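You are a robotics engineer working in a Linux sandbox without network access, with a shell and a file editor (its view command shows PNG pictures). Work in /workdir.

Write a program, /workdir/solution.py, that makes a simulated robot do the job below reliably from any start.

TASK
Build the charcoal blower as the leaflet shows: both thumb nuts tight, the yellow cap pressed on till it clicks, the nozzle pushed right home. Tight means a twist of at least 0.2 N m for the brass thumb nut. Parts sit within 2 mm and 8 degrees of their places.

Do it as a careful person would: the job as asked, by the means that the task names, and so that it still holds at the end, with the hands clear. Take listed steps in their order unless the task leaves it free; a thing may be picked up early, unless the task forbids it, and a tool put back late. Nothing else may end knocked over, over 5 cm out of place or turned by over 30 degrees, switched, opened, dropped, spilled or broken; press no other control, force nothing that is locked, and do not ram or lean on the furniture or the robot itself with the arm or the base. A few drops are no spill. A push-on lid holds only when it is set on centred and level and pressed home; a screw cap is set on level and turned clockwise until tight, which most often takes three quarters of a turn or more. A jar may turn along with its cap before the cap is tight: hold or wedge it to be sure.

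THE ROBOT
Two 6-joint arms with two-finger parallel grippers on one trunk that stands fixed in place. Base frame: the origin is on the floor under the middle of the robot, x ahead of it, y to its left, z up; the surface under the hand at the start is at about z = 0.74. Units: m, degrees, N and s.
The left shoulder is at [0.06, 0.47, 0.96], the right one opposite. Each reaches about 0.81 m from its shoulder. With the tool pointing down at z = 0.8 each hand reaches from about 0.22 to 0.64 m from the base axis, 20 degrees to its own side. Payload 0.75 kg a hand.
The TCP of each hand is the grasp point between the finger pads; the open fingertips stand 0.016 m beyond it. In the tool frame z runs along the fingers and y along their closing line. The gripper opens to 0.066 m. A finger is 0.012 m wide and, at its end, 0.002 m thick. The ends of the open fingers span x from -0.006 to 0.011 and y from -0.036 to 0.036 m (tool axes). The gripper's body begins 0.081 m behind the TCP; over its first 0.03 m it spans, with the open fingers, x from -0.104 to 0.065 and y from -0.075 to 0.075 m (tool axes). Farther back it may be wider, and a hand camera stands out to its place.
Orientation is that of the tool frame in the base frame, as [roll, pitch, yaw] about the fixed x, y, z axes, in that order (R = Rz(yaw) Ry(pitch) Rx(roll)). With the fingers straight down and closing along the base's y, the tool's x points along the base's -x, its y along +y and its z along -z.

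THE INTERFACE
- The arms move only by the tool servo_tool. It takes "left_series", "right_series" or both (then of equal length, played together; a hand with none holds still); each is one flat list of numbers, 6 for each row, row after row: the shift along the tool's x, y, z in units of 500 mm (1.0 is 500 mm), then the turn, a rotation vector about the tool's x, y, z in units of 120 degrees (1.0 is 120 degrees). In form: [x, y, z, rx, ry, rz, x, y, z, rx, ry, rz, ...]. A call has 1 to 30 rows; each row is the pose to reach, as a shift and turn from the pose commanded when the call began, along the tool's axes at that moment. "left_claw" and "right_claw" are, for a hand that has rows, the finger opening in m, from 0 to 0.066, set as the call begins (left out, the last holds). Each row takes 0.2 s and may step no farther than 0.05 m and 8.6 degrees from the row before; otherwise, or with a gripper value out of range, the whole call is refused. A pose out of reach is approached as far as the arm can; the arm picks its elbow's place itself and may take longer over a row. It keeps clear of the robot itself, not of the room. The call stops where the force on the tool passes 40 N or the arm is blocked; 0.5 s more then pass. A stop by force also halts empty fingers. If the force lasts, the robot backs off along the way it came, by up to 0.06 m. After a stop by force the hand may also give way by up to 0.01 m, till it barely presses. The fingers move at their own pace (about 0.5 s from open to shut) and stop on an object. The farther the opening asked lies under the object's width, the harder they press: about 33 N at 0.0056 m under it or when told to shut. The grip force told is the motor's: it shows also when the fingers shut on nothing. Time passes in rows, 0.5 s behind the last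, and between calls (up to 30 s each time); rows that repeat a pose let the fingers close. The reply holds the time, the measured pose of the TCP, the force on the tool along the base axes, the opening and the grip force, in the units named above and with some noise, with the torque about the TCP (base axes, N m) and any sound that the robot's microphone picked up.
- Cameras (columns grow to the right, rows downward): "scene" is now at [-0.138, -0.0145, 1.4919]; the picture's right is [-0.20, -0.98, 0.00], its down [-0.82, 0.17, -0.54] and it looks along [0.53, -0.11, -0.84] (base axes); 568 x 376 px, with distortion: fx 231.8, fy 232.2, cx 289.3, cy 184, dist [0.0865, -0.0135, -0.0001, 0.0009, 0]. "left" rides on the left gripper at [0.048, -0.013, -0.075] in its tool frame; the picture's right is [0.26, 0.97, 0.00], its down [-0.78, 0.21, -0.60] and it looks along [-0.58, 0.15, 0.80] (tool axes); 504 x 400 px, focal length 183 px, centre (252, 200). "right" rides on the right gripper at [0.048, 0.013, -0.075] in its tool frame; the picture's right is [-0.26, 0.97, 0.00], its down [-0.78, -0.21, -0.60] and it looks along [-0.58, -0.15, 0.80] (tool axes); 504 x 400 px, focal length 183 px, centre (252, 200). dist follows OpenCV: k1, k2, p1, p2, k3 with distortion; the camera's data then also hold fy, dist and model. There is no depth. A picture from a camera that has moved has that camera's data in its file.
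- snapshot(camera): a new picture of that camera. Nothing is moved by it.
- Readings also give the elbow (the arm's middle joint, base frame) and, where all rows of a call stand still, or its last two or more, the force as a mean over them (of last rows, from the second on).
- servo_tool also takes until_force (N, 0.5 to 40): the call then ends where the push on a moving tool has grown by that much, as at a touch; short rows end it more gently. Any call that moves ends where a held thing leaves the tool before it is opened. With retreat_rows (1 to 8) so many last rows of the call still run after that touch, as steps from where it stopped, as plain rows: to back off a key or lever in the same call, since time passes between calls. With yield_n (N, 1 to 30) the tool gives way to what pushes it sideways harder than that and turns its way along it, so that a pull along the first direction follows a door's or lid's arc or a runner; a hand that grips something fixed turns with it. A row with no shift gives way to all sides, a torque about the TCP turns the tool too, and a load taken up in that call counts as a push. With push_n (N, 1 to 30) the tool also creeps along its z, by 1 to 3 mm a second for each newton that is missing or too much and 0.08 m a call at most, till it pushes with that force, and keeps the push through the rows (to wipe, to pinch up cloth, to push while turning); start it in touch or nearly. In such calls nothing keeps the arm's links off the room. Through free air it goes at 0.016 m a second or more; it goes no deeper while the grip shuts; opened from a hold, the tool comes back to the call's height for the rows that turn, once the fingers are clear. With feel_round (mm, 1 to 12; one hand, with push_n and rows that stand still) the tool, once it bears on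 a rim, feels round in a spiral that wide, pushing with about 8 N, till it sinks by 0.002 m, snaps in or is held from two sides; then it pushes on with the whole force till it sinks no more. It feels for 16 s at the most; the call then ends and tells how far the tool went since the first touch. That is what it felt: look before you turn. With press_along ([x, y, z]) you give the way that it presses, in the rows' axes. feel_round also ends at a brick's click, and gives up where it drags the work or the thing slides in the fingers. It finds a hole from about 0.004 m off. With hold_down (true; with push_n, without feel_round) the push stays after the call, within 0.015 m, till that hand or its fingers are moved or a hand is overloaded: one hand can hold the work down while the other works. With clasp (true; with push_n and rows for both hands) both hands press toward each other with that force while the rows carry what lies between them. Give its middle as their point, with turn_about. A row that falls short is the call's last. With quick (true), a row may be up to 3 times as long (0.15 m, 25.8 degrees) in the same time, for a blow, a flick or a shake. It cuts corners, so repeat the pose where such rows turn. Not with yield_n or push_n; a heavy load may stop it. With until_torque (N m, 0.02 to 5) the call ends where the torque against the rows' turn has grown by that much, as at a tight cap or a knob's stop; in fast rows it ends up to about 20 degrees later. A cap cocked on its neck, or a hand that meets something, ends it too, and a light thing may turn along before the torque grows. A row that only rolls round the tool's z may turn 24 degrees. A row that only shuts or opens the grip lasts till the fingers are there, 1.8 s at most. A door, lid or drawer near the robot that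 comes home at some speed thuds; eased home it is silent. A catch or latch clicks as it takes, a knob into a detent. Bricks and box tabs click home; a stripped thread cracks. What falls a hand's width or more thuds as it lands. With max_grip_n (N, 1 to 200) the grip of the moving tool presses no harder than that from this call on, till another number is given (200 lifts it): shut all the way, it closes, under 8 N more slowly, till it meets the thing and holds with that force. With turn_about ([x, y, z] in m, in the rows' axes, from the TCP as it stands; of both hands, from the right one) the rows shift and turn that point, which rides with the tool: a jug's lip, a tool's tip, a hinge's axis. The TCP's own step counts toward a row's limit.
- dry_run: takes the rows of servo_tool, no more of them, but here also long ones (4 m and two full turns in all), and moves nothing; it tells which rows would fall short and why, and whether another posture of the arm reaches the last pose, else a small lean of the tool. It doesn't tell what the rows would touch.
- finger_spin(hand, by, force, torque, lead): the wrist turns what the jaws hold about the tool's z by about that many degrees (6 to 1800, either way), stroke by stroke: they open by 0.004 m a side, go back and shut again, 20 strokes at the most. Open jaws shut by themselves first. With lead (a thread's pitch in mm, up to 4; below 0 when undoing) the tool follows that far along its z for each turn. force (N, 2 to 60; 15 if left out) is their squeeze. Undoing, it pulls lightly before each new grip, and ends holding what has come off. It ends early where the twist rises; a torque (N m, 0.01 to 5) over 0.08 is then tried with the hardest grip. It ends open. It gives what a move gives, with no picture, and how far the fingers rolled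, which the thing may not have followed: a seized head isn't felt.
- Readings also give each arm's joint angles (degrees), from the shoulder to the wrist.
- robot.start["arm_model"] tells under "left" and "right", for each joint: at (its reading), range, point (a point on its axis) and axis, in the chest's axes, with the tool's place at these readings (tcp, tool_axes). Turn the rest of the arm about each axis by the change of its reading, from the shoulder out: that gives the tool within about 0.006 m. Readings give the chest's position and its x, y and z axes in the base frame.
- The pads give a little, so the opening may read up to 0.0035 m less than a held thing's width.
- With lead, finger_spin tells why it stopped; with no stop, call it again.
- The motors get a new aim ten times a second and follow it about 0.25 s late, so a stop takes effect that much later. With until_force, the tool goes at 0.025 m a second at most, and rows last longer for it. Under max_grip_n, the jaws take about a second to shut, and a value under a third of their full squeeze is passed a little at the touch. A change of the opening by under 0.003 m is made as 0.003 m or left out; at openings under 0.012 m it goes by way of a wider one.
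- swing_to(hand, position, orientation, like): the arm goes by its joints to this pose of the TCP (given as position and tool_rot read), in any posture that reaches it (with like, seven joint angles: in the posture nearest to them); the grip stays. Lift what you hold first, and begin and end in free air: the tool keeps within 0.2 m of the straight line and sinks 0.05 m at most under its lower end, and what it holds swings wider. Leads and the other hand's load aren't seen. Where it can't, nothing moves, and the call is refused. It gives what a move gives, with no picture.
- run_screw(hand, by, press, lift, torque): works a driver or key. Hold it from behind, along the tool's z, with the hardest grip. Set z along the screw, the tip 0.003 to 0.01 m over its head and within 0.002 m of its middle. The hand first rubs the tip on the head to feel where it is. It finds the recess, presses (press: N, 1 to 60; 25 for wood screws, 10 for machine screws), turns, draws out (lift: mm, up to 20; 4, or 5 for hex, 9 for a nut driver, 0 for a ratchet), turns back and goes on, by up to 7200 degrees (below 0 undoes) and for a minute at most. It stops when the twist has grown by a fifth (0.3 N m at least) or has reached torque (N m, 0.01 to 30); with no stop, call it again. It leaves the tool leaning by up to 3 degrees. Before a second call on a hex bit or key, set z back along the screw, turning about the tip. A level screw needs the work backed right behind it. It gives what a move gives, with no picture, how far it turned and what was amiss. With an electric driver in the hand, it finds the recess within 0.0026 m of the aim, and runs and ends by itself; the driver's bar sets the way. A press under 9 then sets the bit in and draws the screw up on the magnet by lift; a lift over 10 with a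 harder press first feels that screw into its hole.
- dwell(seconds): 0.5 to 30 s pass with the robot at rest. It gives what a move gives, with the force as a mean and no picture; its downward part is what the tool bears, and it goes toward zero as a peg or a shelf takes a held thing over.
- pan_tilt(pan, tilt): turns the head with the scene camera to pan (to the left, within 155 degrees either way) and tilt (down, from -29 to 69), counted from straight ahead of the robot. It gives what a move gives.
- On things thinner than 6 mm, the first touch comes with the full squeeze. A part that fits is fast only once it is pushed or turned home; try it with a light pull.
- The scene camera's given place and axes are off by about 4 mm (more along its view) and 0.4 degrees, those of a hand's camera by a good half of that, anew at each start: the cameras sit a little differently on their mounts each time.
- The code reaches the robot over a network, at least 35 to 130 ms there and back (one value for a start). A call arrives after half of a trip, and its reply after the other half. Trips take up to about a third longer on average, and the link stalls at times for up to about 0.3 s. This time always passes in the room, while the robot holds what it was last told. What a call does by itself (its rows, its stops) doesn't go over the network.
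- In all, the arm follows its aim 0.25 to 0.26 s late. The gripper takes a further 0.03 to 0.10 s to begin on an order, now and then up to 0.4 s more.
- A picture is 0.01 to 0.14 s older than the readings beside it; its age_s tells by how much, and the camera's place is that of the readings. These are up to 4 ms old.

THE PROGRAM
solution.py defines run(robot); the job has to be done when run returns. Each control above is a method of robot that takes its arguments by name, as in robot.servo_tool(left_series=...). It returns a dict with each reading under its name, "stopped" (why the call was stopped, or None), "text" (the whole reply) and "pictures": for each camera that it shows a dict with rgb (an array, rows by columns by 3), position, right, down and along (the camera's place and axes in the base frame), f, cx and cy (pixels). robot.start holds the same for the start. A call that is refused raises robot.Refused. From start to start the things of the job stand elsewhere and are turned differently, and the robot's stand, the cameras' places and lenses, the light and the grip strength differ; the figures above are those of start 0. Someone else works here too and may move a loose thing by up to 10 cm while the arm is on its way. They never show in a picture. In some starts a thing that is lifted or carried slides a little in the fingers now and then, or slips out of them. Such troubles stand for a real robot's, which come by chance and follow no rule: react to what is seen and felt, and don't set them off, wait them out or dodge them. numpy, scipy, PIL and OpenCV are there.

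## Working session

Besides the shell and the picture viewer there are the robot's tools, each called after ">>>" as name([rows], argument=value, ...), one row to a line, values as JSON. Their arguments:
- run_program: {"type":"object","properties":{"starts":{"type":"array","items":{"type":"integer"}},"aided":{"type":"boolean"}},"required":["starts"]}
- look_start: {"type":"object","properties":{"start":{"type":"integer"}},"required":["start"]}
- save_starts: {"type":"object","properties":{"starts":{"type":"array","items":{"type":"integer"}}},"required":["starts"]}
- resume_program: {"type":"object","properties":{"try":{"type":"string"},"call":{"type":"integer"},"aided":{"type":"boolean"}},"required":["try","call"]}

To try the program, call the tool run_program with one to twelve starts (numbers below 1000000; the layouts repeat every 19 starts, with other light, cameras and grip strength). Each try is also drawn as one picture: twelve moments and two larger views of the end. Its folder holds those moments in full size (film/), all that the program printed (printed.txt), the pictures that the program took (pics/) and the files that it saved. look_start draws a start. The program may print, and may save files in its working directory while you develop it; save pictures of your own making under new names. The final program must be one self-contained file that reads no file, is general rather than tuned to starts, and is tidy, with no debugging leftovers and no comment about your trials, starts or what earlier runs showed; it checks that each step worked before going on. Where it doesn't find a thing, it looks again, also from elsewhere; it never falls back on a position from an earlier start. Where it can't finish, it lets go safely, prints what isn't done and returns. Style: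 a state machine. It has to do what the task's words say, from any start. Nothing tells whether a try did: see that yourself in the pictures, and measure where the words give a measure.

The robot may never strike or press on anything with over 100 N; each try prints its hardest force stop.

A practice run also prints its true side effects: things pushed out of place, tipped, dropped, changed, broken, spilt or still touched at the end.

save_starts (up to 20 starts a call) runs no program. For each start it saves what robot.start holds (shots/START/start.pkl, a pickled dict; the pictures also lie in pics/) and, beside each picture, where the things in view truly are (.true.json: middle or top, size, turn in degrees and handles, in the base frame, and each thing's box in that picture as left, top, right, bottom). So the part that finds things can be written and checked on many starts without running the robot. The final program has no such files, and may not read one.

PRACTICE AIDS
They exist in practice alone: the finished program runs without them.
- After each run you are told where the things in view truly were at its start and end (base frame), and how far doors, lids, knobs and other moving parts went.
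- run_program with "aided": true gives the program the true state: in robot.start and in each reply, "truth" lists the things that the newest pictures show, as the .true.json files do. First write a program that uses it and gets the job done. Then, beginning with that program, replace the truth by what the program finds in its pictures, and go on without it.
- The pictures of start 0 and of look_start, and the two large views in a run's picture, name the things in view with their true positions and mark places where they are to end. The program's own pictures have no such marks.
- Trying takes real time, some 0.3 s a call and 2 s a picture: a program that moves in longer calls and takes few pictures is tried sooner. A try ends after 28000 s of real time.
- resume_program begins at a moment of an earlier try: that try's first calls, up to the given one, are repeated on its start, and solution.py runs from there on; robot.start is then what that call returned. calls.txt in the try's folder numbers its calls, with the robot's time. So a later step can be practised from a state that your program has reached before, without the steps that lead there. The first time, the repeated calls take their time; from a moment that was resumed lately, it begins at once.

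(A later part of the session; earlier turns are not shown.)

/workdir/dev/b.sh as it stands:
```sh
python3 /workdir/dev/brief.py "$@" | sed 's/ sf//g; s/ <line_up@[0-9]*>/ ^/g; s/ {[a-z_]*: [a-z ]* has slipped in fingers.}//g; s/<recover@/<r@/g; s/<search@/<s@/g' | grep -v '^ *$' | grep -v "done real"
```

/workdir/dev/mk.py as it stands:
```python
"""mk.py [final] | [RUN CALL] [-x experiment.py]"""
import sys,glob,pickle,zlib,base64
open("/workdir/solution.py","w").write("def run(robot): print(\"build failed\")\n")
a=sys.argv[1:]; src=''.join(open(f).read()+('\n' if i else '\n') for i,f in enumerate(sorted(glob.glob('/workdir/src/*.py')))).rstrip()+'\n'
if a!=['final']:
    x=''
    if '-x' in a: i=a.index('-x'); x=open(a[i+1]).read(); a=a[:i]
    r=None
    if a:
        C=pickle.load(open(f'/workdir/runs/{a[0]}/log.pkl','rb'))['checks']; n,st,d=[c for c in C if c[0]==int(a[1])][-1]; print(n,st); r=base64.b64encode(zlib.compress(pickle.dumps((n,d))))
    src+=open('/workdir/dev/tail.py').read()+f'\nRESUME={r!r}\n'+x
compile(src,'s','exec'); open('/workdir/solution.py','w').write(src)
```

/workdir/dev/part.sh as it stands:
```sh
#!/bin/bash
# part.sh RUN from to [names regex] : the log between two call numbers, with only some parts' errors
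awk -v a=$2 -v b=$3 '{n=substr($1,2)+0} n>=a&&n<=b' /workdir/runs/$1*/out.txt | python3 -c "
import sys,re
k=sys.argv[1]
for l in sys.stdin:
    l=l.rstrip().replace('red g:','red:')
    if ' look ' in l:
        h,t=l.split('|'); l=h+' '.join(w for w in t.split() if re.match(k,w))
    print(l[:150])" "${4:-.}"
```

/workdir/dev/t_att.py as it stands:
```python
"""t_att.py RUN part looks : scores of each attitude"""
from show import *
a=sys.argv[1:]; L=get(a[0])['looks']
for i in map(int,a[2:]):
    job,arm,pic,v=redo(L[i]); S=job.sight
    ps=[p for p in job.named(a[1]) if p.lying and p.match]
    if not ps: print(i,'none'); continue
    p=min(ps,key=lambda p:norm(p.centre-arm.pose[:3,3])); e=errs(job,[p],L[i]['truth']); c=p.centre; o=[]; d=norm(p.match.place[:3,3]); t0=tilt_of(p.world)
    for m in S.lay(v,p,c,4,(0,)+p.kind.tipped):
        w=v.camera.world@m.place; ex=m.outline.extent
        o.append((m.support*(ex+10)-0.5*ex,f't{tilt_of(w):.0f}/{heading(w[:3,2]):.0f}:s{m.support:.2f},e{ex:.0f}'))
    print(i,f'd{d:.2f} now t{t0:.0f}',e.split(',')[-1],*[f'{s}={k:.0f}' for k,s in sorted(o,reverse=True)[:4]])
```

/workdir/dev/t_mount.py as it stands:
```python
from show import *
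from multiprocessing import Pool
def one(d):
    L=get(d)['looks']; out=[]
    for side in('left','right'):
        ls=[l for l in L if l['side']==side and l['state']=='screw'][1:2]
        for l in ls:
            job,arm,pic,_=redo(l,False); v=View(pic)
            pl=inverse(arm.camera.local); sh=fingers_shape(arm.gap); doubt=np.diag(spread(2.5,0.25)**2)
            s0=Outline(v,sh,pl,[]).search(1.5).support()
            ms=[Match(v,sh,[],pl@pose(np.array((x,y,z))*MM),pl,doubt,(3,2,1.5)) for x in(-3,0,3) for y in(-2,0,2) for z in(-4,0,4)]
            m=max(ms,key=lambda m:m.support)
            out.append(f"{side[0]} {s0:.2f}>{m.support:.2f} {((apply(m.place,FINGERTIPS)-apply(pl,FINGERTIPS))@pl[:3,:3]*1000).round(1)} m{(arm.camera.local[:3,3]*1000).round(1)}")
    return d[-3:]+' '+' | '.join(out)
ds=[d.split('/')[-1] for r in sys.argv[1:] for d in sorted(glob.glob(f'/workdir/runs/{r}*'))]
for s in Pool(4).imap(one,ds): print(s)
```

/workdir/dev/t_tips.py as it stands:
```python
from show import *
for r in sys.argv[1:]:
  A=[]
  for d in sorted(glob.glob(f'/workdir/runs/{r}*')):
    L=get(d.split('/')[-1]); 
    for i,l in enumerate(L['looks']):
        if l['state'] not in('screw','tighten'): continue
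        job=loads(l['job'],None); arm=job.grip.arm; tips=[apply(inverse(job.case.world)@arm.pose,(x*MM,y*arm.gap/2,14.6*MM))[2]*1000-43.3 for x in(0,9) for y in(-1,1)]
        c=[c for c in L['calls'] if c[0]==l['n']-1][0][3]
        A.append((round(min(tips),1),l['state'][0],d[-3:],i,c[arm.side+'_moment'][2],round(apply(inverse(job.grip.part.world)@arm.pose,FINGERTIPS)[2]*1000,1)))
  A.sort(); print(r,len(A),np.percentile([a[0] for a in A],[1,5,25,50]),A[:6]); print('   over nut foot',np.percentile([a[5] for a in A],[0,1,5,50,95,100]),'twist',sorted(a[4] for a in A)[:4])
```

```bash
cd /workdir/dev; python3 t_att.py 047_start168 cap 155 157 159 161 162 172 173 176 178; python3 show.py 047_start168 155 157 162 173 176 178 f=cap r=30 w=240 c=6 >/dev/null; cp ../viz/a.png ../viz/b.png;  python3 show.py 047_start168 155 157 162 173 176 178 f=cap r=30 w=240 c=6 d=0 > /dev/null; python3 -c "
import cv2,numpy as np
cv2.imwrite('../viz/a.png',np.vstack([cv2.imread('../viz/a.png'),cv2.imread('../viz/b.png')]))"
```

```text
155 d0.16 now t90 t90 t90/13:s0.74,e155=44 t91/-167:s0.81,e108=42 t0/-93:s0.55,e138=13 t89/102:s0.53,e140=10
157 d0.16 now t89 t90 t89/-167:s0.83,e167=63 t91/13:s0.86,e137=58 t0/6:s0.51,e105=6 t90/131:s0.46,e156=-1
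159 d0.16 now t90 t90 t90/12:s0.72,e155=41 t90/-168:s0.79,e108=39 t89/104:s0.55,e138=13 t1/-82:s0.53,e136=10
161 d0.17 now t91 t90 t92/13:s0.87,e134=58 t89/-167:s0.80,e165=57 t180/-107:s0.52,e129=8 t89/111:s0.49,e152=4
162 d0.12 now t89 t90 t89/-166:s0.81,e202=70 t92/17:s0.79,e159=54 t0/164:s0.54,e104=10 t179/5:s0.51,e166=7
172 d0.16 now t89 t90 t90/-167:s0.71,e87=25 t90/13:s0.71,e86=25 t0/-50:s0.46,e110=0 t89/98:s0.46,e137=-1
173 d0.12 now t89 t90 t90/-167:s0.73,e118=35 t95/14:s0.62,e177=28 t0/-126:s0.50,e149=5 t88/102:s0.49,e177=3
176 d0.16 now t89 t90 t89/-48:s0.75,e153=45 t91/133:s0.83,e108=44 t90/58:s0.48,e99=3 t0/-43:s0.47,e136=0
178 d0.16 now t90 t90 t89/133:s0.72,e141=38 t90/-47:s0.72,e99=29 t0/-115:s0.54,e132=10 t89/40:s0.50,e139=5
```

View /workdir/viz/a.png

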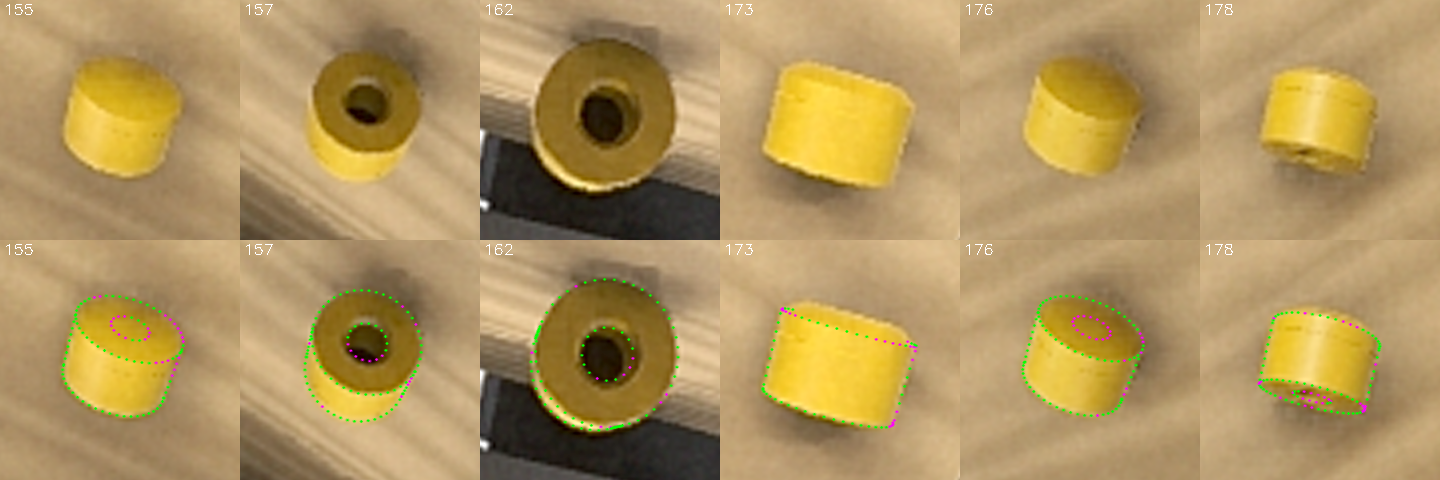

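```bash
cd /workdir; for v in "tube(0, 0, 7, 12.8, 15, edges=\"\")" "tube(0, 0, 5, 12.8, 15, edges=\"\")"; do sed -i "s/\.tube(0, 0, [0-9.]*, 12.8, 15, edges=\"\")/.$v/" src/20_parts.py; grep "12.8, 15" src/20_parts.py; (cd dev; head -5 lib.py >/dev/null; python3 t_att.py 047_start168 cap 155 157 159 161 162 172 173 176 178 | cut -c1-90); done; grep -n "cap" runs/047_start169/out.txt | grep "t9\|t8\|t1[0-9][0-9]" | awk '{print $3}' | tr '\n' ' '
```

```text
    return Shape().tube(0, 0, 11.1, 0, 12.8).tube(0, 0, 7, 12.8, 15, edges="").ring(0, 0, 0, 4.0)
155 d0.16 now t90 t90 t90/-167:s0.80,e131=47 t90/13:s0.74,e155=44 t0/-90:s0.55,e138=13 t89
157 d0.16 now t89 t90 t89/-167:s0.83,e167=63 t91/13:s0.86,e137=58 t89/-50:s0.47,e119=1 t0/
159 d0.17 now t89 t90 t90/-168:s0.78,e131=44 t90/12:s0.72,e155=41 t89/104:s0.55,e138=13 t1
161 d0.17 now t91 t90 t92/13:s0.87,e134=58 t89/-167:s0.80,e165=57 t180/-107:s0.52,e129=8 t
162 d0.12 now t89 t90 t89/-166:s0.81,e202=70 t92/17:s0.79,e159=54 t0/177:s0.54,e109=10 t17
172 d0.16 now t89 t90 t90/-167:s0.71,e87=25 t90/13:s0.71,e86=25 t0/-50:s0.46,e110=0 t89/98
173 d0.12 now t89 t90 t90/-167:s0.71,e124=34 t95/14:s0.63,e177=29 t0/-127:s0.50,e149=6 t88
176 d0.17 now t90 t90 t91/132:s0.84,e124=51 t89/-48:s0.75,e153=45 t89/-140:s0.49,e137=3 t0
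178 d0.16 now t90 t90 t89/133:s0.72,e141=38 t91/-47:s0.75,e104=34 t0/-114:s0.54,e132=11 t8
    return Shape().tube(0, 0, 11.1, 0, 12.8).tube(0, 0, 5, 12.8, 15, edges="").ring(0, 0, 0, 4.0)
155 d0.16 now t90 t90 t90/-167:s0.80,e131=47 t90/13:s0.74,e155=44 t0/-90:s0.55,e138=13 t89
157 d0.16 now t89 t90 t89/-167:s0.83,e167=63 t91/13:s0.86,e137=58 t89/-50:s0.47,e131=1 t0/
159 d0.17 now t89 t90 t90/-168:s0.78,e131=44 t90/12:s0.72,e155=42 t89/104:s0.55,e138=12 t1
161 d0.17 now t91 t90 t92/13:s0.87,e134=58 t89/-167:s0.80,e165=57 t180/-107:s0.52,e129=8 t
162 d0.12 now t89 t90 t89/-166:s0.81,e202=70 t92/17:s0.79,e159=54 t0/168:s0.55,e114=11 t17
172 d0.16 now t89 t90 t90/-167:s0.71,e87=25 t90/13:s0.71,e86=25 t0/-50:s0.46,e110=0 t89/98
173 d0.12 now t89 t90 t89/-167:s0.69,e133=32 t95/14:s0.63,e177=29 t0/-151:s0.50,e151=5 t88
176 d0.17 now t90 t90 t91/132:s0.84,e129=53 t89/-48:s0.75,e153=45 t89/-141:s0.50,e137=5 t0
178 d0.16 now t90 t90 t89/133:s0.71,e141=37 t91/-47:s0.74,e109=34 t0/-114:s0.53,e132=9 t89
118 119 193 194 195 197 198 199 200 201 202 203 205 206 207 209 210 211 212 213 214 215 216 217 218 219 220 221 222 223 224 226 227 228 229 231 232 234 235 
```

```bash
cd /workdir; for r in 4.0 4.5 4.9; do sed -i "s/\.tube(0, 0, [0-9.]*, 12.8, 15, edges=\"\").ring(0, 0, 0, [0-9.]*)/.tube(0, 0, 7, 12.8, 15, edges=\"\").ring(0, 0, 0, $r)/" src/20_parts.py; echo $r; (cd dev; python3 t_att.py 047_start168 cap 155 157 159 161 162 176 178 | awk '{printf "%s %s %s | ", $1,$6,$7}'; echo;  python3 t_att.py 047_start169 cap 194 197 199 201 205 209 212 | awk '{printf "%s %s %s | ", $1,$6,$7}'; echo); done
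```

```text
4.0
155 t90/-167:s0.80,e131=47 t90/13:s0.74,e155=44 | 157 t89/-167:s0.83,e167=63 t91/13:s0.86,e137=58 | 159 t90/-168:s0.78,e131=44 t90/12:s0.72,e155=41 | 161 t92/13:s0.87,e134=58 t89/-167:s0.80,e165=57 | 162 t89/-166:s0.81,e202=70 t92/17:s0.79,e159=54 | 176 t91/132:s0.84,e124=51 t89/-48:s0.75,e153=45 | 178 t89/133:s0.72,e141=38 t91/-47:s0.75,e104=34 | 
194   | 197 t90/44:s0.68,e171=38 t90/-136:s0.72,e135=37 | 199 t90/-133:s0.71,e101=28 t90/47:s0.64,e131=25 | 201 t83/-132:s0.69,e179=40 t90/47:s0.60,e133=19 | 205 t91/-134:s0.74,e137=40 t90/47:s0.64,e91=19 | 209 t91/47:s0.62,e113=20 t89/-133:s0.55,e153=13 | 212 t179/131:s0.66,e172=35 t0/-167:s0.67,e122=27 | 
4.5
155 t90/-167:s0.80,e131=47 t89/13:s0.73,e158=43 | 157 t89/-167:s0.84,e170=66 t91/13:s0.86,e137=58 | 159 t90/-168:s0.78,e131=44 t90/12:s0.70,e158=39 | 161 t89/-167:s0.80,e167=58 t92/13:s0.87,e134=58 | 162 t89/-167:s0.79,e208=69 t92/13:s0.84,e161=63 | 176 t91/132:s0.84,e124=51 t89/-48:s0.74,e156=45 | 178 t89/133:s0.72,e144=38 t91/-47:s0.75,e104=33 | 
194   | 197 t90/44:s0.68,e174=38 t90/-136:s0.72,e135=37 | 199 t90/-133:s0.72,e101=29 t90/47:s0.63,e134=24 | 201 t83/-132:s0.70,e182=43 t90/47:s0.60,e133=19 | 205 t91/-134:s0.74,e140=42 t90/47:s0.63,e91=18 | 209 t91/47:s0.62,e113=20 t89/-133:s0.55,e156=13 | 212 t179/127:s0.67,e175=37 t0/-164:s0.68,e122=28 | 
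4.9
155 t90/-167:s0.80,e131=47 t89/13:s0.71,e160=40 | 157 t89/-167:s0.83,e174=65 t91/13:s0.86,e137=58 | 159 t90/-168:s0.78,e131=44 t90/12:s0.69,e160=37 | 161 t89/-167:s0.83,e172=66 t92/13:s0.88,e134=60 | 162 t89/-168:s0.78,e215=68 t92/13:s0.84,e163=64 | 176 t91/132:s0.84,e124=51 t89/-48:s0.74,e158=45 | 178 t89/133:s0.71,e146=38 t91/-47:s0.75,e104=33 | 
194   | 197 t90/-136:s0.72,e135=37 t90/44:s0.67,e177=36 | 199 t90/-133:s0.71,e101=29 t90/47:s0.63,e136=24 | 201 t83/-133:s0.70,e185=44 t90/47:s0.60,e133=19 | 205 t91/-134:s0.75,e142=43 t90/47:s0.64,e91=19 | 209 t91/47:s0.62,e113=20 t89/-133:s0.55,e158=14 | 212 t179/127:s0.67,e177=37 t0/-158:s0.68,e122=29 | 
```

```bash
cd /workdir; grep -n "12.8, 15" src/20_parts.py; python3 dev/mk.py
```

```text
76:    return Shape().tube(0, 0, 11.1, 0, 12.8).tube(0, 0, 7, 12.8, 15, edges="").ring(0, 0, 0, 4.9)
```

>>> run_program(starts=[173,174,175,176,177,178,179,180,181,182,183,184], aided=true)

```text
start 173: the program ran to its end; ended at 1145 s after 726 calls; force stops 0; side effects: none; picture: runs/050_start173/film.png
truly, at the start (base frame, m): bronze bush middle [0.429, 0.119, 0.745], turned -61.0 degrees; fan wheel middle [0.552, 0.271, 0.761], turned 41.0 degrees; blower side plate middle [0.749, 0.294, 0.765], turned 143.0 degrees; cream double gear middle [0.446, -0.177, 0.75], turned -80.0 degrees; red crank gear middle [0.296, -0.154, 0.75], turned -137.0 degrees; blower crank middle [0.608, -0.243, 0.761], turned -27.0 degrees; blower nozzle middle [0.488, -0.37, 0.757], turned -64.0 degrees; brass thumb nut middle [0.378, 0.082, 0.747], turned 15.0 degrees; brass thumb nut middle [0.472, -0.089, 0.747], turned 20.0 degrees; yellow crank cap middle [0.472, -0.238, 0.747], turned 172.0 degrees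; blue blower case middle [0.587, -0.045, 0.77], turned -90.0 degrees
truly, at the end (base frame, m): fan wheel middle [0.314, -0.004, 0.776], turned -17.0 degrees; blower side plate middle [0.308, -0.011, 0.805], turned -90.0 degrees; cream double gear middle [0.314, 0.03, 0.797], turned -90.0 degrees; red crank gear middle [0.346, 0.01, 0.809], turned -90.0 degrees; blower crank middle [0.346, -0.015, 0.829], turned -90.0 degrees; blower nozzle middle [0.275, -0.134, 0.758], turned -89.0 degrees; brass thumb nut middle [0.254, 0.037, 0.791], turned -56.0 degrees; brass thumb nut middle [0.351, -0.065, 0.791], turned 95.0 degrees; yellow crank cap middle [0.346, 0.01, 0.828], turned -129.0 degrees; blue faucet lever middle [0.478, 0.502, 0.746], turned -140.0 degrees; blue gland nut middle [0.46, 0.59, 0.748], turned -90.0 degrees; brass spindle middle [0.57, 0.51, 0.766], turned -90.0 degrees; black seat ring middle [0.55, 0.58, 0.745], turned -90.0 degrees

start 174: the program ran to its end; ended at 1194 s after 781 calls; force stops 0; side effects: none; picture: runs/050_start174/film.png
truly, at the start (base frame, m): bronze bush middle [0.466, -0.41, 0.745], turned 83.0 degrees; fan wheel middle [0.463, 0.023, 0.761], turned 100.0 degrees; blower side plate middle [0.702, 0.195, 0.765], turned -22.0 degrees; cream double gear middle [0.491, -0.325, 0.75], turned 57.0 degrees; red crank gear middle [0.764, -0.43, 0.75], turned 11.0 degrees; blower crank middle [0.295, -0.325, 0.761], turned 49.0 degrees; blower nozzle middle [0.631, -0.429, 0.757], turned 56.0 degrees; brass thumb nut middle [0.327, -0.009, 0.747], turned -91.0 degrees; brass thumb nut middle [0.335, -0.144, 0.747], turned -165.0 degrees; yellow crank cap middle [0.403, -0.208, 0.747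], turned 164.0 degrees; blue blower case middle [0.587, -0.145, 0.77], turned -90.0 degrees
truly, at the end (base frame, m): fan wheel middle [0.301, -0.005, 0.776], turned 87.0 degrees; blower side plate middle [0.295, -0.012, 0.805], turned -94.0 degrees; cream double gear middle [0.304, 0.029, 0.797], turned -94.0 degrees; red crank gear middle [0.334, 0.007, 0.809], turned 87.0 degrees; blower crank middle [0.333, -0.019, 0.829], turned -93.0 degrees; blower nozzle middle [0.253, -0.132, 0.758], turned -93.0 degrees; brass thumb nut middle [0.244, 0.04, 0.791], turned -148.0 degrees; brass thumb nut middle [0.334, -0.069, 0.791], turned 151.0 degrees; yellow crank cap middle [0.334, 0.007, 0.828], turned -140.0 degrees; blue gland nut middle [0.46, 0.49, 0.748], turned -90.0 degrees; blue faucet lever middle [0.478, 0.402, 0.746], turned -140.0 degrees; black seat ring middle [0.55, 0.48, 0.745], turned -90.0 degrees; brass spindle middle [0.57, 0.41, 0.766], turned -90.0 degrees

start 175: the program ran to its end; ended at 1206 s after 775 calls; force stops 0; side effects: none; picture: runs/050_start175/film.png
truly, at the start (base frame, m): bronze bush middle [0.46, -0.002, 0.745], turned -36.0 degrees; fan wheel middle [0.314, 0.143, 0.761], turned 163.0 degrees; blower side plate middle [0.565, 0.286, 0.765], turned -6.0 degrees; cream double gear middle [0.583, -0.361, 0.75], turned -1.0 degrees; red crank gear middle [0.397, -0.271, 0.75], turned -152.0 degrees; blower crank middle [0.632, -0.213, 0.761], turned 99.0 degrees; blower nozzle middle [0.52, -0.268, 0.757], turned -144.0 degrees; brass thumb nut middle [0.515, 0.119, 0.747], turned -80.0 degrees; brass thumb nut middle [0.342, -0.074, 0.747], turned -32.0 degrees; yellow crank cap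 middle [0.462, -0.055, 0.747], turned 88.0 degrees; blue blower case middle [0.587, -0.045, 0.77], turned -90.0 degrees
truly, at the end (base frame, m): fan wheel middle [0.303, -0.002, 0.776], turned 132.0 degrees; blower side plate middle [0.298, -0.01, 0.805], turned -85.0 degrees; cream double gear middle [0.3, 0.032, 0.797], turned 92.0 degrees; red crank gear middle [0.334, 0.015, 0.809], turned -82.0 degrees; blower crank middle [0.338, -0.01, 0.829], turned -82.0 degrees; blower nozzle middle [0.276, -0.134, 0.758], turned -85.0 degrees; brass thumb nut middle [0.24, 0.034, 0.791], turned -158.0 degrees; brass thumb nut middle [0.345, -0.059, 0.791], turned -79.0 degrees; yellow crank cap middle [0.334, 0.015, 0.828], turned 167.0 degrees; blue faucet lever middle [0.478, 0.502, 0.746], turned -140.0 degrees; blue gland nut middle [0.46, 0.59, 0.748], turned -90.0 degrees; brass spindle middle [0.57, 0.51, 0.766], turned -90.0 degrees; black seat ring middle [0.55, 0.58, 0.745], turned -90.0 degrees

start 176: the program ran to its end; ended at 1374 s after 865 calls; force stops 0; side effects: none; picture: runs/050_start176/film.png
truly, at the start (base frame, m): bronze bush middle [0.57, -0.092, 0.745], turned 54.0 degrees; fan wheel middle [0.426, 0.246, 0.761], turned -30.0 degrees; blower side plate middle [0.61, 0.324, 0.765], turned 10.0 degrees; cream double gear middle [0.337, 0.095, 0.75], turned -6.0 degrees; red crank gear middle [0.641, -0.104, 0.75], turned 28.0 degrees; blower crank middle [0.396, -0.128, 0.761], turned -36.0 degrees; blower nozzle middle [0.574, -0.299, 0.757], turned 143.0 degrees; brass thumb nut middle [0.544, 0.208, 0.747], turned 59.0 degrees; brass thumb nut middle [0.433, 0.065, 0.747], turned -64.0 degrees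; yellow crank cap middle [0.426, -0.014, 0.747], turned -153.0 degrees; blue blower case middle [0.587, 0.055, 0.77], turned -90.0 degrees
truly, at the end (base frame, m): fan wheel middle [0.309, 0.007, 0.776], turned -90.0 degrees; blower side plate middle [0.303, -0.002, 0.805], turned -91.0 degrees; cream double gear middle [0.309, 0.04, 0.797], turned -91.0 degrees; red crank gear middle [0.341, 0.019, 0.809], turned 0.0 degrees; blower crank middle [0.341, -0.006, 0.829], turned -89.0 degrees; blower nozzle middle [0.267, -0.123, 0.758], turned -91.0 degrees; brass thumb nut middle [0.25, 0.048, 0.791], turned -88.0 degrees; brass thumb nut middle [0.345, -0.056, 0.791], turned -176.0 degrees; yellow crank cap middle [0.341, 0.02, 0.828], turned -107.0 degrees; blue faucet lever middle [0.478, 0.602, 0.746], turned -140.0 degrees; blue gland nut middle [0.46, 0.69, 0.748], turned -90.0 degrees; black seat ring middle [0.55, 0.68, 0.745], turned -90.0 degrees

start 177: the program ran to its end; ended at 1414 s after 898 calls; force stops 0; side effects: none; picture: runs/050_start177/film.png
truly, at the start (base frame, m): bronze bush middle [0.614, -0.203, 0.745], turned 137.0 degrees; fan wheel middle [0.431, 0.202, 0.761], turned 63.0 degrees; blower side plate middle [0.634, 0.318, 0.765], turned 169.0 degrees; cream double gear middle [0.546, -0.19, 0.75], turned 19.0 degrees; red crank gear middle [0.279, -0.288, 0.75], turned 39.0 degrees; blower crank middle [0.312, -0.159, 0.761], turned 167.0 degrees; blower nozzle middle [0.618, -0.33, 0.757], turned 31.0 degrees; brass thumb nut middle [0.344, 0.072, 0.747], turned 87.0 degrees; brass thumb nut middle [0.415, 0.084, 0.747], turned 106.0 degrees; yellow crank cap middle [0.465, -0.146, 0.747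], turned -33.0 degrees; blue blower case middle [0.587, -0.045, 0.77], turned -90.0 degrees
truly, at the end (base frame, m): fan wheel middle [0.338, -0.004, 0.776], turned 18.0 degrees; blower side plate middle [0.333, -0.012, 0.805], turned -90.0 degrees; cream double gear middle [0.339, 0.03, 0.797], turned 90.0 degrees; red crank gear middle [0.371, 0.009, 0.809], turned -180.0 degrees; blower crank middle [0.37, -0.016, 0.829], turned -90.0 degrees; blower nozzle middle [0.297, -0.134, 0.758], turned -90.0 degrees; brass thumb nut middle [0.375, -0.067, 0.791], turned -177.0 degrees; brass thumb nut middle [0.28, 0.037, 0.791], turned 80.0 degrees; yellow crank cap middle [0.371, 0.01, 0.828], turned 37.0 degrees; blue faucet lever middle [0.478, 0.502, 0.746], turned -140.0 degrees; blue gland nut middle [0.46, 0.59, 0.748], turned -90.0 degrees; brass spindle middle [0.57, 0.51, 0.766], turned -90.0 degrees; black seat ring middle [0.55, 0.58, 0.745], turned -90.0 degrees

start 178: the program ran to its end; ended at 1109 s after 727 calls; force stops 0; side effects: none; picture: runs/050_start178/film.png
truly, at the start (base frame, m): bronze bush middle [0.425, 0.067, 0.745], turned -165.0 degrees; fan wheel middle [0.322, 0.206, 0.761], turned 29.0 degrees; blower side plate middle [0.675, 0.372, 0.765], turned -135.0 degrees; cream double gear middle [0.354, -0.021, 0.75], turned -170.0 degrees; red crank gear middle [0.643, -0.354, 0.75], turned -146.0 degrees; blower crank middle [0.515, -0.274, 0.761], turned -35.0 degrees; blower nozzle middle [0.507, -0.19, 0.757], turned 173.0 degrees; brass thumb nut middle [0.475, 0.155, 0.747], turned 39.0 degrees; brass thumb nut middle [0.534, 0.156, 0.747], turned -28.0 degrees; yellow crank cap middle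 [0.413, -0.133, 0.747], turned -131.0 degrees; blue blower case middle [0.587, 0.005, 0.77], turned -90.0 degrees
truly, at the end (base frame, m): fan wheel middle [0.29, -0.013, 0.776], turned -10.0 degrees; blower side plate middle [0.284, -0.022, 0.805], turned -83.0 degrees; cream double gear middle [0.285, 0.021, 0.797], turned -83.0 degrees; red crank gear middle [0.32, 0.004, 0.809], turned -172.0 degrees; blower crank middle [0.324, -0.02, 0.829], turned -82.0 degrees; blower nozzle middle [0.266, -0.146, 0.758], turned -83.0 degrees; brass thumb nut middle [0.334, -0.07, 0.792], turned -61.0 degrees; brass thumb nut middle [0.226, 0.021, 0.791], turned -78.0 degrees; yellow crank cap middle [0.32, 0.004, 0.828], turned -76.0 degrees; blue faucet lever middle [0.478, 0.552, 0.746], turned -140.0 degrees; blue gland nut middle [0.46, 0.64, 0.748], turned -90.0 degrees; brass spindle middle [0.57, 0.56, 0.766], turned -90.0 degrees

start 179: the program ran to its end; ended at 1145 s after 728 calls; force stops 0; side effects: none; picture: runs/050_start179/film.png
truly, at the start (base frame, m): bronze bush middle [0.686, -0.231, 0.745], turned -90.0 degrees; fan wheel middle [0.437, 0.357, 0.761], turned 96.0 degrees; blower side plate middle [0.62, 0.309, 0.765], turned -16.0 degrees; cream double gear middle [0.482, -0.067, 0.75], turned -157.0 degrees; red crank gear middle [0.465, -0.26, 0.75], turned -109.0 degrees; blower crank middle [0.302, -0.008, 0.761], turned -19.0 degrees; blower nozzle middle [0.587, -0.135, 0.757], turned -121.0 degrees; brass thumb nut middle [0.382, 0.184, 0.747], turned -30.0 degrees; brass thumb nut middle [0.45, 0.111, 0.747], turned -69.0 degrees; yellow crank cap middle [0.407, 0.039, 0.747], turned 88.0 degrees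; blue blower case middle [0.587, 0.105, 0.77], turned -90.0 degrees
truly, at the end (base frame, m): fan wheel middle [0.299, -0.006, 0.776], turned 59.0 degrees; blower side plate middle [0.294, -0.014, 0.805], turned -85.0 degrees; cream double gear middle [0.296, 0.028, 0.797], turned -87.0 degrees; red crank gear middle [0.33, 0.01, 0.809], turned 7.0 degrees; blower crank middle [0.333, -0.014, 0.829], turned -84.0 degrees; blower nozzle middle [0.27, -0.139, 0.758], turned -85.0 degrees; brass thumb nut middle [0.341, -0.065, 0.791], turned -49.0 degrees; brass thumb nut middle [0.237, 0.03, 0.791], turned -127.0 degrees; yellow crank cap middle [0.33, 0.01, 0.828], turned 48.0 degrees; blue faucet lever middle [0.478, 0.652, 0.746], turned -140.0 degrees; blue gland nut middle [0.46, 0.74, 0.748], turned -90.0 degrees

start 180: the program ran to its end; ended at 1408 s after 962 calls; force stops 0; side effects: none; picture: runs/050_start180/film.png
truly, at the start (base frame, m): bronze bush middle [0.433, -0.078, 0.745], turned 11.0 degrees; fan wheel middle [0.33, 0.324, 0.761], turned -176.0 degrees; blower side plate middle [0.573, 0.332, 0.765], turned -73.0 degrees; cream double gear middle [0.563, -0.252, 0.75], turned 105.0 degrees; red crank gear middle [0.372, 0.028, 0.75], turned -98.0 degrees; blower crank middle [0.59, -0.06, 0.761], turned 23.0 degrees; blower nozzle middle [0.464, -0.18, 0.757], turned 113.0 degrees; brass thumb nut middle [0.445, 0.203, 0.747], turned -41.0 degrees; brass thumb nut middle [0.37, 0.21, 0.747], turned 68.0 degrees; yellow crank cap middle [0.419, 0.118, 0.747], turned 86.0 degrees; blue blower case middle [0.587, 0.105, 0.77], turned -90.0 degrees; blue faucet lever middle [0.478, 0.652, 0.746], turned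 -140.0 degrees; brass spindle middle [0.57, 0.66, 0.766], turned -90.0 degrees
truly, at the end (base frame, m): fan wheel middle [0.298, -0.011, 0.776], turned 131.0 degrees; blower side plate middle [0.293, -0.02, 0.805], turned -82.0 degrees; cream double gear middle [0.293, 0.022, 0.797], turned -81.0 degrees; red crank gear middle [0.328, 0.007, 0.809], turned -80.0 degrees; blower crank middle [0.332, -0.018, 0.829], turned -82.0 degrees; blower nozzle middle [0.278, -0.145, 0.758], turned -81.0 degrees; brass thumb nut middle [0.344, -0.067, 0.792], turned 23.0 degrees; brass thumb nut middle [0.234, 0.021, 0.791], turned -67.0 degrees; yellow crank cap middle [0.328, 0.007, 0.828], turned 49.0 degrees; blue faucet lever middle [0.478, 0.652, 0.746], turned -140.0 degrees; blue gland nut middle [0.46, 0.74, 0.748], turned -90.0 degrees

start 181: the program ran to its end; ended at 1253 s after 814 calls; force stops 0; side effects: none; picture: runs/050_start181/film.png
truly, at the start (base frame, m): bronze bush middle [0.449, 0.227, 0.745], turned 169.0 degrees; fan wheel middle [0.358, 0.256, 0.761], turned 83.0 degrees; blower side plate middle [0.581, 0.224, 0.765], turned 70.0 degrees; cream double gear middle [0.366, -0.127, 0.75], turned 84.0 degrees; red crank gear middle [0.399, -0.215, 0.75], turned 44.0 degrees; blower crank middle [0.45, -0.02, 0.761], turned 74.0 degrees; blower nozzle middle [0.584, -0.233, 0.757], turned 59.0 degrees; brass thumb nut middle [0.447, 0.058, 0.747], turned 59.0 degrees; brass thumb nut middle [0.454, 0.141, 0.747], turned 29.0 degrees; yellow crank cap middle [0.462, -0.115, 0.747], turned 91.0 degrees; blue blower case middle [0.587, -0.045, 0.77], turned -90.0 degrees
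truly, at the end (base frame, m): fan wheel middle [0.297, -0.013, 0.776], turned 50.0 degrees; blower side plate middle [0.291, -0.021, 0.805], turned -92.0 degrees; cream double gear middle [0.299, 0.021, 0.797], turned 88.0 degrees; red crank gear middle [0.33, -0.001, 0.809], turned 89.0 degrees; blower crank middle [0.33, -0.026, 0.829], turned -91.0 degrees; blower nozzle middle [0.253, -0.142, 0.758], turned -92.0 degrees; brass thumb nut middle [0.332, -0.076, 0.791], turned 52.0 degrees; brass thumb nut middle [0.239, 0.03, 0.791], turned -12.0 degrees; yellow crank cap middle [0.33, -0.001, 0.828], turned 97.0 degrees; blue faucet lever middle [0.478, 0.502, 0.746], turned -140.0 degrees; blue gland nut middle [0.46, 0.59, 0.748], turned -90.0 degrees; brass spindle middle [0.57, 0.51, 0.766], turned -90.0 degrees; black seat ring middle [0.55, 0.58, 0.745], turned -90.0 degrees

start 182: the program ran to its end; ended at 1208 s after 794 calls; force stops 0; side effects: none; picture: runs/050_start182/film.png
truly, at the start (base frame, m): bronze bush middle [0.454, 0.012, 0.745], turned -171.0 degrees; fan wheel middle [0.389, 0.229, 0.761], turned -60.0 degrees; blower side plate middle [0.571, 0.379, 0.765], turned 83.0 degrees; cream double gear middle [0.564, -0.094, 0.75], turned -149.0 degrees; red crank gear middle [0.45, -0.338, 0.75], turned -49.0 degrees; blower crank middle [0.401, -0.215, 0.761], turned 98.0 degrees; blower nozzle middle [0.628, -0.244, 0.757], turned 50.0 degrees; brass thumb nut middle [0.504, 0.212, 0.747], turned 158.0 degrees; brass thumb nut middle [0.476, 0.075, 0.747], turned -87.0 degrees; yellow crank cap middle [0.46, 0.121, 0.747], turned -23.0 degrees; blue blower case middle [0.587, 0.055, 0.77], turned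 -90.0 degrees
truly, at the end (base frame, m): fan wheel middle [0.294, -0.002, 0.776], turned -84.0 degrees; blower side plate middle [0.29, -0.01, 0.805], turned -85.0 degrees; cream double gear middle [0.292, 0.031, 0.797], turned -86.0 degrees; red crank gear middle [0.326, 0.014, 0.809], turned 5.0 degrees; blower crank middle [0.328, -0.01, 0.829], turned -85.0 degrees; blower nozzle middle [0.268, -0.135, 0.758], turned -84.0 degrees; brass thumb nut middle [0.232, 0.033, 0.791], turned 79.0 degrees; brass thumb nut middle [0.337, -0.06, 0.791], turned -136.0 degrees; yellow crank cap middle [0.326, 0.014, 0.829], turned -66.0 degrees; blue faucet lever middle [0.478, 0.602, 0.746], turned -140.0 degrees; blue gland nut middle [0.46, 0.69, 0.748], turned -90.0 degrees; brass spindle middle [0.57, 0.61, 0.766], turned -90.0 degrees; black seat ring middle [0.55, 0.68, 0.745], turned -90.0 degrees

start 183: the program ran to its end; ended at 1330 s after 846 calls; force stops 0; side effects: none; picture: runs/050_start183/film.png
truly, at the start (base frame, m): bronze bush middle [0.413, -0.135, 0.745], turned 35.0 degrees; fan wheel middle [0.417, 0.247, 0.761], turned -106.0 degrees; blower side plate middle [0.622, 0.321, 0.765], turned -50.0 degrees; cream double gear middle [0.363, 0.053, 0.75], turned 92.0 degrees; red crank gear middle [0.506, -0.313, 0.75], turned -161.0 degrees; blower crank middle [0.602, -0.173, 0.761], turned -55.0 degrees; blower nozzle middle [0.651, -0.353, 0.757], turned 3.0 degrees; brass thumb nut middle [0.432, 0.128, 0.747], turned -100.0 degrees; brass thumb nut middle [0.461, -0.053, 0.747], turned -132.0 degrees; yellow crank cap middle [0.51, -0.139, 0.747], turned 93.0 degrees; blue blower case middle [0.587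, 0.005, 0.77], turned -90.0 degrees
truly, at the end (base frame, m): fan wheel middle [0.291, -0.002, 0.776], turned -158.0 degrees; blower side plate middle [0.285, -0.01, 0.805], turned -86.0 degrees; cream double gear middle [0.288, 0.031, 0.797], turned 94.0 degrees; red crank gear middle [0.322, 0.014, 0.809], turned -85.0 degrees; blower crank middle [0.325, -0.011, 0.829], turned -85.0 degrees; blower nozzle middle [0.26, -0.134, 0.758], turned -86.0 degrees; brass thumb nut middle [0.229, 0.035, 0.791], turned 132.0 degrees; brass thumb nut middle [0.332, -0.061, 0.792], turned -144.0 degrees; yellow crank cap middle [0.322, 0.014, 0.828], turned 143.0 degrees; blue faucet lever middle [0.478, 0.552, 0.746], turned -140.0 degrees; blue gland nut middle [0.46, 0.64, 0.748], turned -90.0 degrees; brass spindle middle [0.57, 0.56, 0.766], turned -90.0 degrees

start 184: the program ran to its end; ended at 1148 s after 721 calls; force stops 0; side effects: none; picture: runs/050_start184/film.png
truly, at the start (base frame, m): bronze bush middle [0.461, -0.238, 0.745], turned -63.0 degrees; fan wheel middle [0.39, 0.351, 0.761], turned -63.0 degrees; blower side plate middle [0.58, 0.332, 0.765], turned 83.0 degrees; cream double gear middle [0.463, 0.098, 0.75], turned 178.0 degrees; red crank gear middle [0.466, -0.165, 0.75], turned 110.0 degrees; blower crank middle [0.586, -0.276, 0.761], turned 98.0 degrees; blower nozzle middle [0.594, -0.125, 0.757], turned -141.0 degrees; brass thumb nut middle [0.434, 0.182, 0.747], turned -58.0 degrees; brass thumb nut middle [0.492, 0.223, 0.747], turned -24.0 degrees; yellow crank cap middle [0.377, -0.045, 0.747], turned 175.0 degrees
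truly, at the end (base frame, m): fan wheel middle [0.316, -0.002, 0.776], turned -122.0 degrees; blower side plate middle [0.31, -0.011, 0.805], turned -86.0 degrees; cream double gear middle [0.314, 0.031, 0.797], turned 94.0 degrees; red crank gear middle [0.347, 0.013, 0.809], turned -176.0 degrees; blower crank middle [0.349, -0.012, 0.829], turned -86.0 degrees; blower nozzle middle [0.284, -0.134, 0.758], turned -86.0 degrees; brass thumb nut middle [0.356, -0.062, 0.791], turned 150.0 degrees; brass thumb nut middle [0.254, 0.035, 0.791], turned -100.0 degrees; yellow crank cap middle [0.347, 0.013, 0.828], turned -136.0 degrees; blue faucet lever middle [0.478, 0.602, 0.746], turned -140.0 degrees; blue gland nut middle [0.46, 0.69, 0.748], turned -90.0 degrees; brass spindle middle [0.57, 0.61, 0.766], turned -90.0 degrees; black seat ring middle [0.55, 0.68, 0.745], turned -90.0 degrees
```

```bash
cd /workdir; bash dev/b.sh 050
```

```text
050_start173 <s@2> red~ nut~ case~ nut~ -nut {clear_way: nut doesn't show where it was.} <r@97> <s@100> bush fan plat plat nut ^ tq nut ^ tq crea red cran cap SNAP nozz BUILT 
050_start174 <s@2> <s@34> nut~ nut~ cap~ fan~ case~ bush fan ^ plat plat ^ nut tq nut tq crea red red cran cap SNAP nozz nozz BUILT 
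050_start175 <s@2> nut~ bush~ cap~ case~ bush ^ ^ fan ^ plat nut nut tq crea red cran cran ^ cap SNAP nozz BUILT 
050_start176 <s@2> crea~ cran~ cap~ nut~ case~ bush bush fan plat ^ ^ {enter: plate doesn't go on.} <r@283> plat nut tq nut nut tq crea red red cran cap SNAP nozz BUILT 
050_start177 -nut <s@2> -nut -fan -bush <s@38> cran~ nut~ LEFT <r@79> cap~ -plate {clear_way: cap lies elsewhere.} <r@86> <s@89> cap~ case~ -fan -nut <s@130> bush bush ^ fan {fetch: fan lies elsewhere.} <r@217> fan {line_up: case doesn't show where it was.} <r@231> nut~ fan ^ plat plat nut ^ tq nut nut {fetch: nut lies elsewhere.} <r@508> nut tq red~ {clear_way: red gear lies elsewhere.} <r@661> crea red cran ^ ^ cap SNAP nozz nozz BUILT 
050_start178 <s@2> crea~ {clear_way: cream gear lies elsewhere.} <r@40> cap~ crea~ bush~ case~ bush fan plat plat nut ^ tq nut nut ^ tq crea red cran ^ cap SNAP nozz BUILT 
050_start179 <s@2> <s@38> cran~ cap~ nut~ crea~ case~ bush bush fan plat ^ nut tq nut nut tq crea red cran cap SNAP nozz BUILT 
050_start180 <s@2> red~ cap~ bush~ -bush {clear_way: bush doesn't show where it was.} <r@79> bush~ LEFT <r@99> bush~ case~ bush fan LEFT <r@195> fan ^ ^ plat ^ ^ {enter: plate doesn't go on.} <r@344> plat nut tq nut nut ^ tq crea ^ red cran cran ^ cap SNAP nozz BUILT 
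050_start181 <s@2> crea~ nut~ cran~ cap~ -cap {clear_way: cap doesn't show where it was.} <r@102> <s@105> cap~ case~ bush ^ fan plat ^ nut tq nut nut ^ tq crea red cran ^ cap SNAP nozz nozz BUILT 
050_start182 <s@2> bush~ cap~ nut~ {clear_way: nut lies elsewhere.} <r@74> nut~ case~ bush fan plat ^ nut tq nut nut ^ tq crea crea red cran cap SNAP nozz nozz ^ BUILT 
050_start183 <s@2> crea~ nut~ case~ bush fan plat nut nut ^ tq crea red ^ ^ cran cran ^ cap ^ ^ SNAP nozz nozz BUILT 
050_start184 <s@2> cap~ crea~ case~ bush ^ fan -fan {fetch: fan doesn't show where it was.} <r@165> <s@168> fan plat nut tq nut nut tq crea red cran cap SNAP nozz BUILT 
```

```bash
cd /workdir/dev; head -c 900 nuts2.py; echo; python3 nuts2.py 050 2>&1 | tail -26; python3 ends.py 050 | tail -13; python3 t_tips.py 050; python3 t_mount.py 050 | cut -c1-120
```

```text
"""nuts2.py RUN.. : true turn of each nut from look to look, against the hand's roll"""
import sys,glob,pickle,numpy as np,re
def things(l): return (l['truth']['things'] if isinstance(l['truth'],dict) else l['truth']) or []
w=lambda a:(a+180)%360-180
for r in sys.argv[1:]:
  for d in sorted(glob.glob(f'/workdir/runs/{r}*')):
    L=pickle.load(open(d+'/log.pkl','rb')); C=L['checks']; calls=L['calls']
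    for k,(n,st,_) in enumerate(C):
        if st!='tighten': continue
        stop=[c for c in calls if c[0]<=n][-1]; side=[s for s in('left','right') if s+'_claw' in [c for c in calls if c[0]>n][0][2]][0]
        P=np.array(stop[3][side+'_position']); i0=max(i for i,l in enumerate(L['looks']) if l['n']<n); i1=min(i for i,l in enumerate(L['looks']) if l['n']>C[k+1][0]); ys=[]
        for l in L['looks'][i0-1:i1+1]:
            T=things(l); nu=[t for t in T if t['name']=='brass thumb nut' and
173 l full stroke 249 | last stroke: hand 48 nut 197 | tighten 11
173 r full stroke 250 | last stroke: hand 200 nut 190 | tighten 19
174 l full stroke 252 | last stroke: hand 40 nut 200 | tighten 12
174 r full stroke 250 | last stroke: hand 168 nut 168 | tighten 26
175 l full stroke 247 | last stroke: hand -0 nut 210 | tighten 3
175 r full stroke 248 | last stroke: hand 172 nut 172 | tighten 20
176 l full stroke 248 | last stroke: hand 226 nut 14 | tighten 7 2 3
176 r full stroke 250 | last stroke: hand 158 nut 159 | tighten 24 8
177 l full stroke 251 | last stroke: hand 32 nut 209 | tighten 15
177 r full stroke 246 | last stroke: hand 190 nut 174 | tighten 24 4
178 l full stroke 246 | last stroke: hand 18 nut 215 | tighten 6
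178 r full stroke 249 | last stroke: hand 197 nut 196 | tighten 10
179 l full stroke 248 | last stroke: hand 27 nut 205 | tighten 4
179 r full stroke 246 | last stroke: hand 190 nut 176 | tighten 19
180 l full stroke 244 | last stroke: hand 220 nut 16 | tighten 11
180 r full stroke 247 | last stroke: hand 222 nut 203 | tighten 4 2 4
181 l full stroke 250 | last stroke: hand 33 nut 202 | tighten 11 0 2
181 r full stroke 250 | last stroke: hand 188 nut 181 | tighten 12
182 l full stroke 247 | last stroke: hand 32 nut 201 | tighten 15
182 r full stroke 249 | last stroke: hand 169 nut 171 | tighten 21
183 l full stroke 249 | last stroke: hand 1 nut 248 | tighten 22 5
183 r full stroke 248 | last stroke: hand 175 nut 175 | tighten 15
184 l full stroke 246 | last stroke: hand 35 nut 198 | tighten 14
184 r full stroke 249 | last stroke: hand 231 nut 233 | tighten 20
173 [ 0.3 -1. ] yaw 0.6 tilt 3 res 0.6 z 0.758
174 [ 0.1 -1. ] yaw 0.6 tilt 3 res 0.9 z 0.758
175 [ 1.2 -0.6] yaw -0.2 tilt 3 res 1.0 z 0.758
176 [ 0.  -0.9] yaw -0.3 tilt 3 res 1.0 z 0.758
177 [-0.8 -0.9] yaw 0.3 tilt 3 res 0.6 z 0.758
178 [ 0.6 -0.1] yaw 0.1 tilt 3 res 0.7 z 0.758
179 [ 0.1 -1. ] yaw 0.2 tilt 3 res 0.4 z 0.758
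180 [ 0.5 -0.3] yaw 0.5 tilt 3 res 0.5 z 0.758
181 [ 0.5 -1.3] yaw 0.0 tilt 3 res 0.7 z 0.758
182 [ 1.1 -0.7] yaw 0.7 tilt 3 res 0.8 z 0.758
183 [ 0.2 -0.6] yaw -0.0 tilt 3 res 0.9 z 0.758
184 [ 0.7 -0.4] yaw 0.6 tilt 3 res 0.7 z 0.758
050 253 [4.75 5.8  7.9  9.5 ] [(np.float64(4.0), 't', '183', 72, -0.05, np.float64(4.8)), (np.float64(4.2), 's', '179', 90, -0.09, np.float64(3.4)), (np.float64(4.7), 't', '181', 125, 0.0, np.float64(3.8)), (np.float64(4.8), 's', '176', 129, -0.06, np.float64(2.9)), (np.float64(4.8), 's', '183', 71, -0.07, np.float64(5.1)), (np.float64(4.8), 't', '176', 130, -0.05, np.float64(3.6))]
   over nut foot [ 2.6   3.    4.02  6.    8.3  10.6 ] twist [-0.13, -0.12, -0.11, -0.11]
173 l 0.88>0.95 [-0.2 -0.  -0.1] m[ 47.1 -12.4 -73.2] | r 0.82>0.83 [ 0.   0.  -0.4] m[ 46.2  12.1 -77.2]
174 l 0.89>0.92 [-0.1 -0.  -0. ] m[ 45.2 -12.7 -75. ] | r 0.72>0.76 [-0.1  0.  -0.4] m[ 46.5  11.7 -75.4]
175 l 0.84>0.88 [ 0.2 -0.1 -0.7] m[ 50.4 -15.3 -76.2] | r 0.69>0.74 [-0.   0.1 -0.8] m[ 48.2  14.  -71.8]
176 l 0.79>0.87 [ 0.2 -0.1 -0.7] m[ 47.3 -11.  -77.2] | r 0.62>0.68 [ 0.1  0.1 -1. ] m[ 47.7  11.3 -72. ]
177 l 0.88>0.96 [-0.2  0.  -0.1] m[ 49.7 -12.9 -76.6] | r 0.83>0.85 [ 0.1  0.1 -0.6] m[ 49.3  12.2 -76.4]
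178 l 0.90>0.92 [-0.1 -0.  -0.1] m[ 46.2 -11.6 -74.3] | r 0.81>0.84 [-0.1  0.  -0.4] m[ 50.8  10.6 -74.4]
179 l 0.86>0.88 [ 0.1 -0.1 -0.2] m[ 47.8 -11.1 -74.6] | r 0.70>0.72 [ 0.1  0.1 -1. ] m[ 46.1  13.  -75.8]
180 l 0.88>0.94 [-0.1 -0.1 -0.4] m[ 47.6 -10.4 -72. ] | r 0.82>0.85 [-0.1 -0.  -0.1] m[ 48.9  13.7 -78. ]
181 l 0.85>0.86 [ 0.1 -0.  -0.5] m[ 50.  -10.2 -76.1] | r 0.76>0.78 [ 0.   0.1 -0.6] m[ 47.9  11.3 -75.7]
182 l 0.86>0.91 [-0.1  0.  -0.2] m[ 49.1 -14.9 -75.2] | r 0.73>0.75 [ 0.1  0.1 -0.7] m[ 47.7  13.  -75.6]
183 l 0.84>0.87 [ 0.1 -0.1 -0.5] m[ 48.4 -10.3 -74.7] | r 0.80>0.82 [ 0.  -0.  -0.6] m[ 47.9  11.7 -75.4]
184 l 0.89>0.94 [-0.1 -0.  -0.2] m[ 49.5 -13.1 -75.8] | r 0.76>0.82 [-0.2 -0.  -0.3] m[ 47.6  12.9 -73.5]
```

```bash
cd /workdir; bash dev/part.sh 050_start177 125 260 'case|fan' | grep -v "== \(take_stock\|fetch\|recover\)" | cut -c1-140 | tail -42
```

```text
[183]  look 48 r case:-42,-4,0,4d
[184]   off [ 0.3 -0.7 53.6] yaw 0.0 tilt 0.2
[184] == line_up t=322
[186]  look 49 r case:-41,-4,0,4d
[188]  look 50 r case:-42,-4,0,4d
[198]   settle failed 10 [-0.31 -0.03  0.48] [ 0.07 -0.04  0.04] [58. 47. 62.  5. 71. -8.]
[199]  look 51 r case:-42,-4,0,4d
[200]  look 52 r case:-42,-4,0,4d
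[200]   off [-0.3  0.  59. ] yaw 0.0 tilt 0.2
[200] == enter t=336
[202]  look 53 r case:-42,-4,0,4d
[202]   off [ 0.1  0.2 47.6] yaw -0.0 tilt 0.2
[202] == slide_on t=340
[210]  look 54 r case:-42,-4,0,4d
[211]   off [ 0.  0. -0.] yaw -0.0 tilt 0.1
[211] == check t=353
[213]  look 55 r case:-42,-4,0,4d
[213]   off [-0.   0.1  0.2] yaw 0.0 tilt 0.1
[213] take fan left lean 0 askew 11  [0.37 0.2 ]
[217]  look 56 l fan:4,9,-0,-2d
[217] >> Setback in fetch: the fan lies elsewhere.
[220]  look 57 l 
[220] take fan left lean 0 askew 9  [0.43 0.21]
[222]  look 58 l fan:3,9,-0,-2d
[225]  look 59 l fan:4,10,-0,-2d
[228]   gap 22.7 of 22.8
[229] == line_up t=386
[231]  look 60 l fan:-2,13,-2,-2d
[231] >> Setback in line_up: the case doesn't show where it was.
[231]   off [-5.   1.9 60.6] yaw 0.9 tilt 0.8
[233]  look 61 l fan:4,13,1,-1d,t1
[238]  look 62 l +case case:-4,10,-0,-1d fan:3,13,-0,-1d
[238] == clear_way t=400
[238] take nut left lean 0 askew -43  [0.41 0.09]
[240]  look 63 l 
[242]  look 64 l case:-5,11,0,-2d
[245]   gap 23.4 of 25.4
[248]  look 65 l 
[253]  look 66 l 
[253] take fan left lean 0 askew 0  [0.29 0.2 ]
[255]  look 67 l fan:2,14,-0,-1d
[259]  look 68 l fan:2,14,-0,-2d
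```

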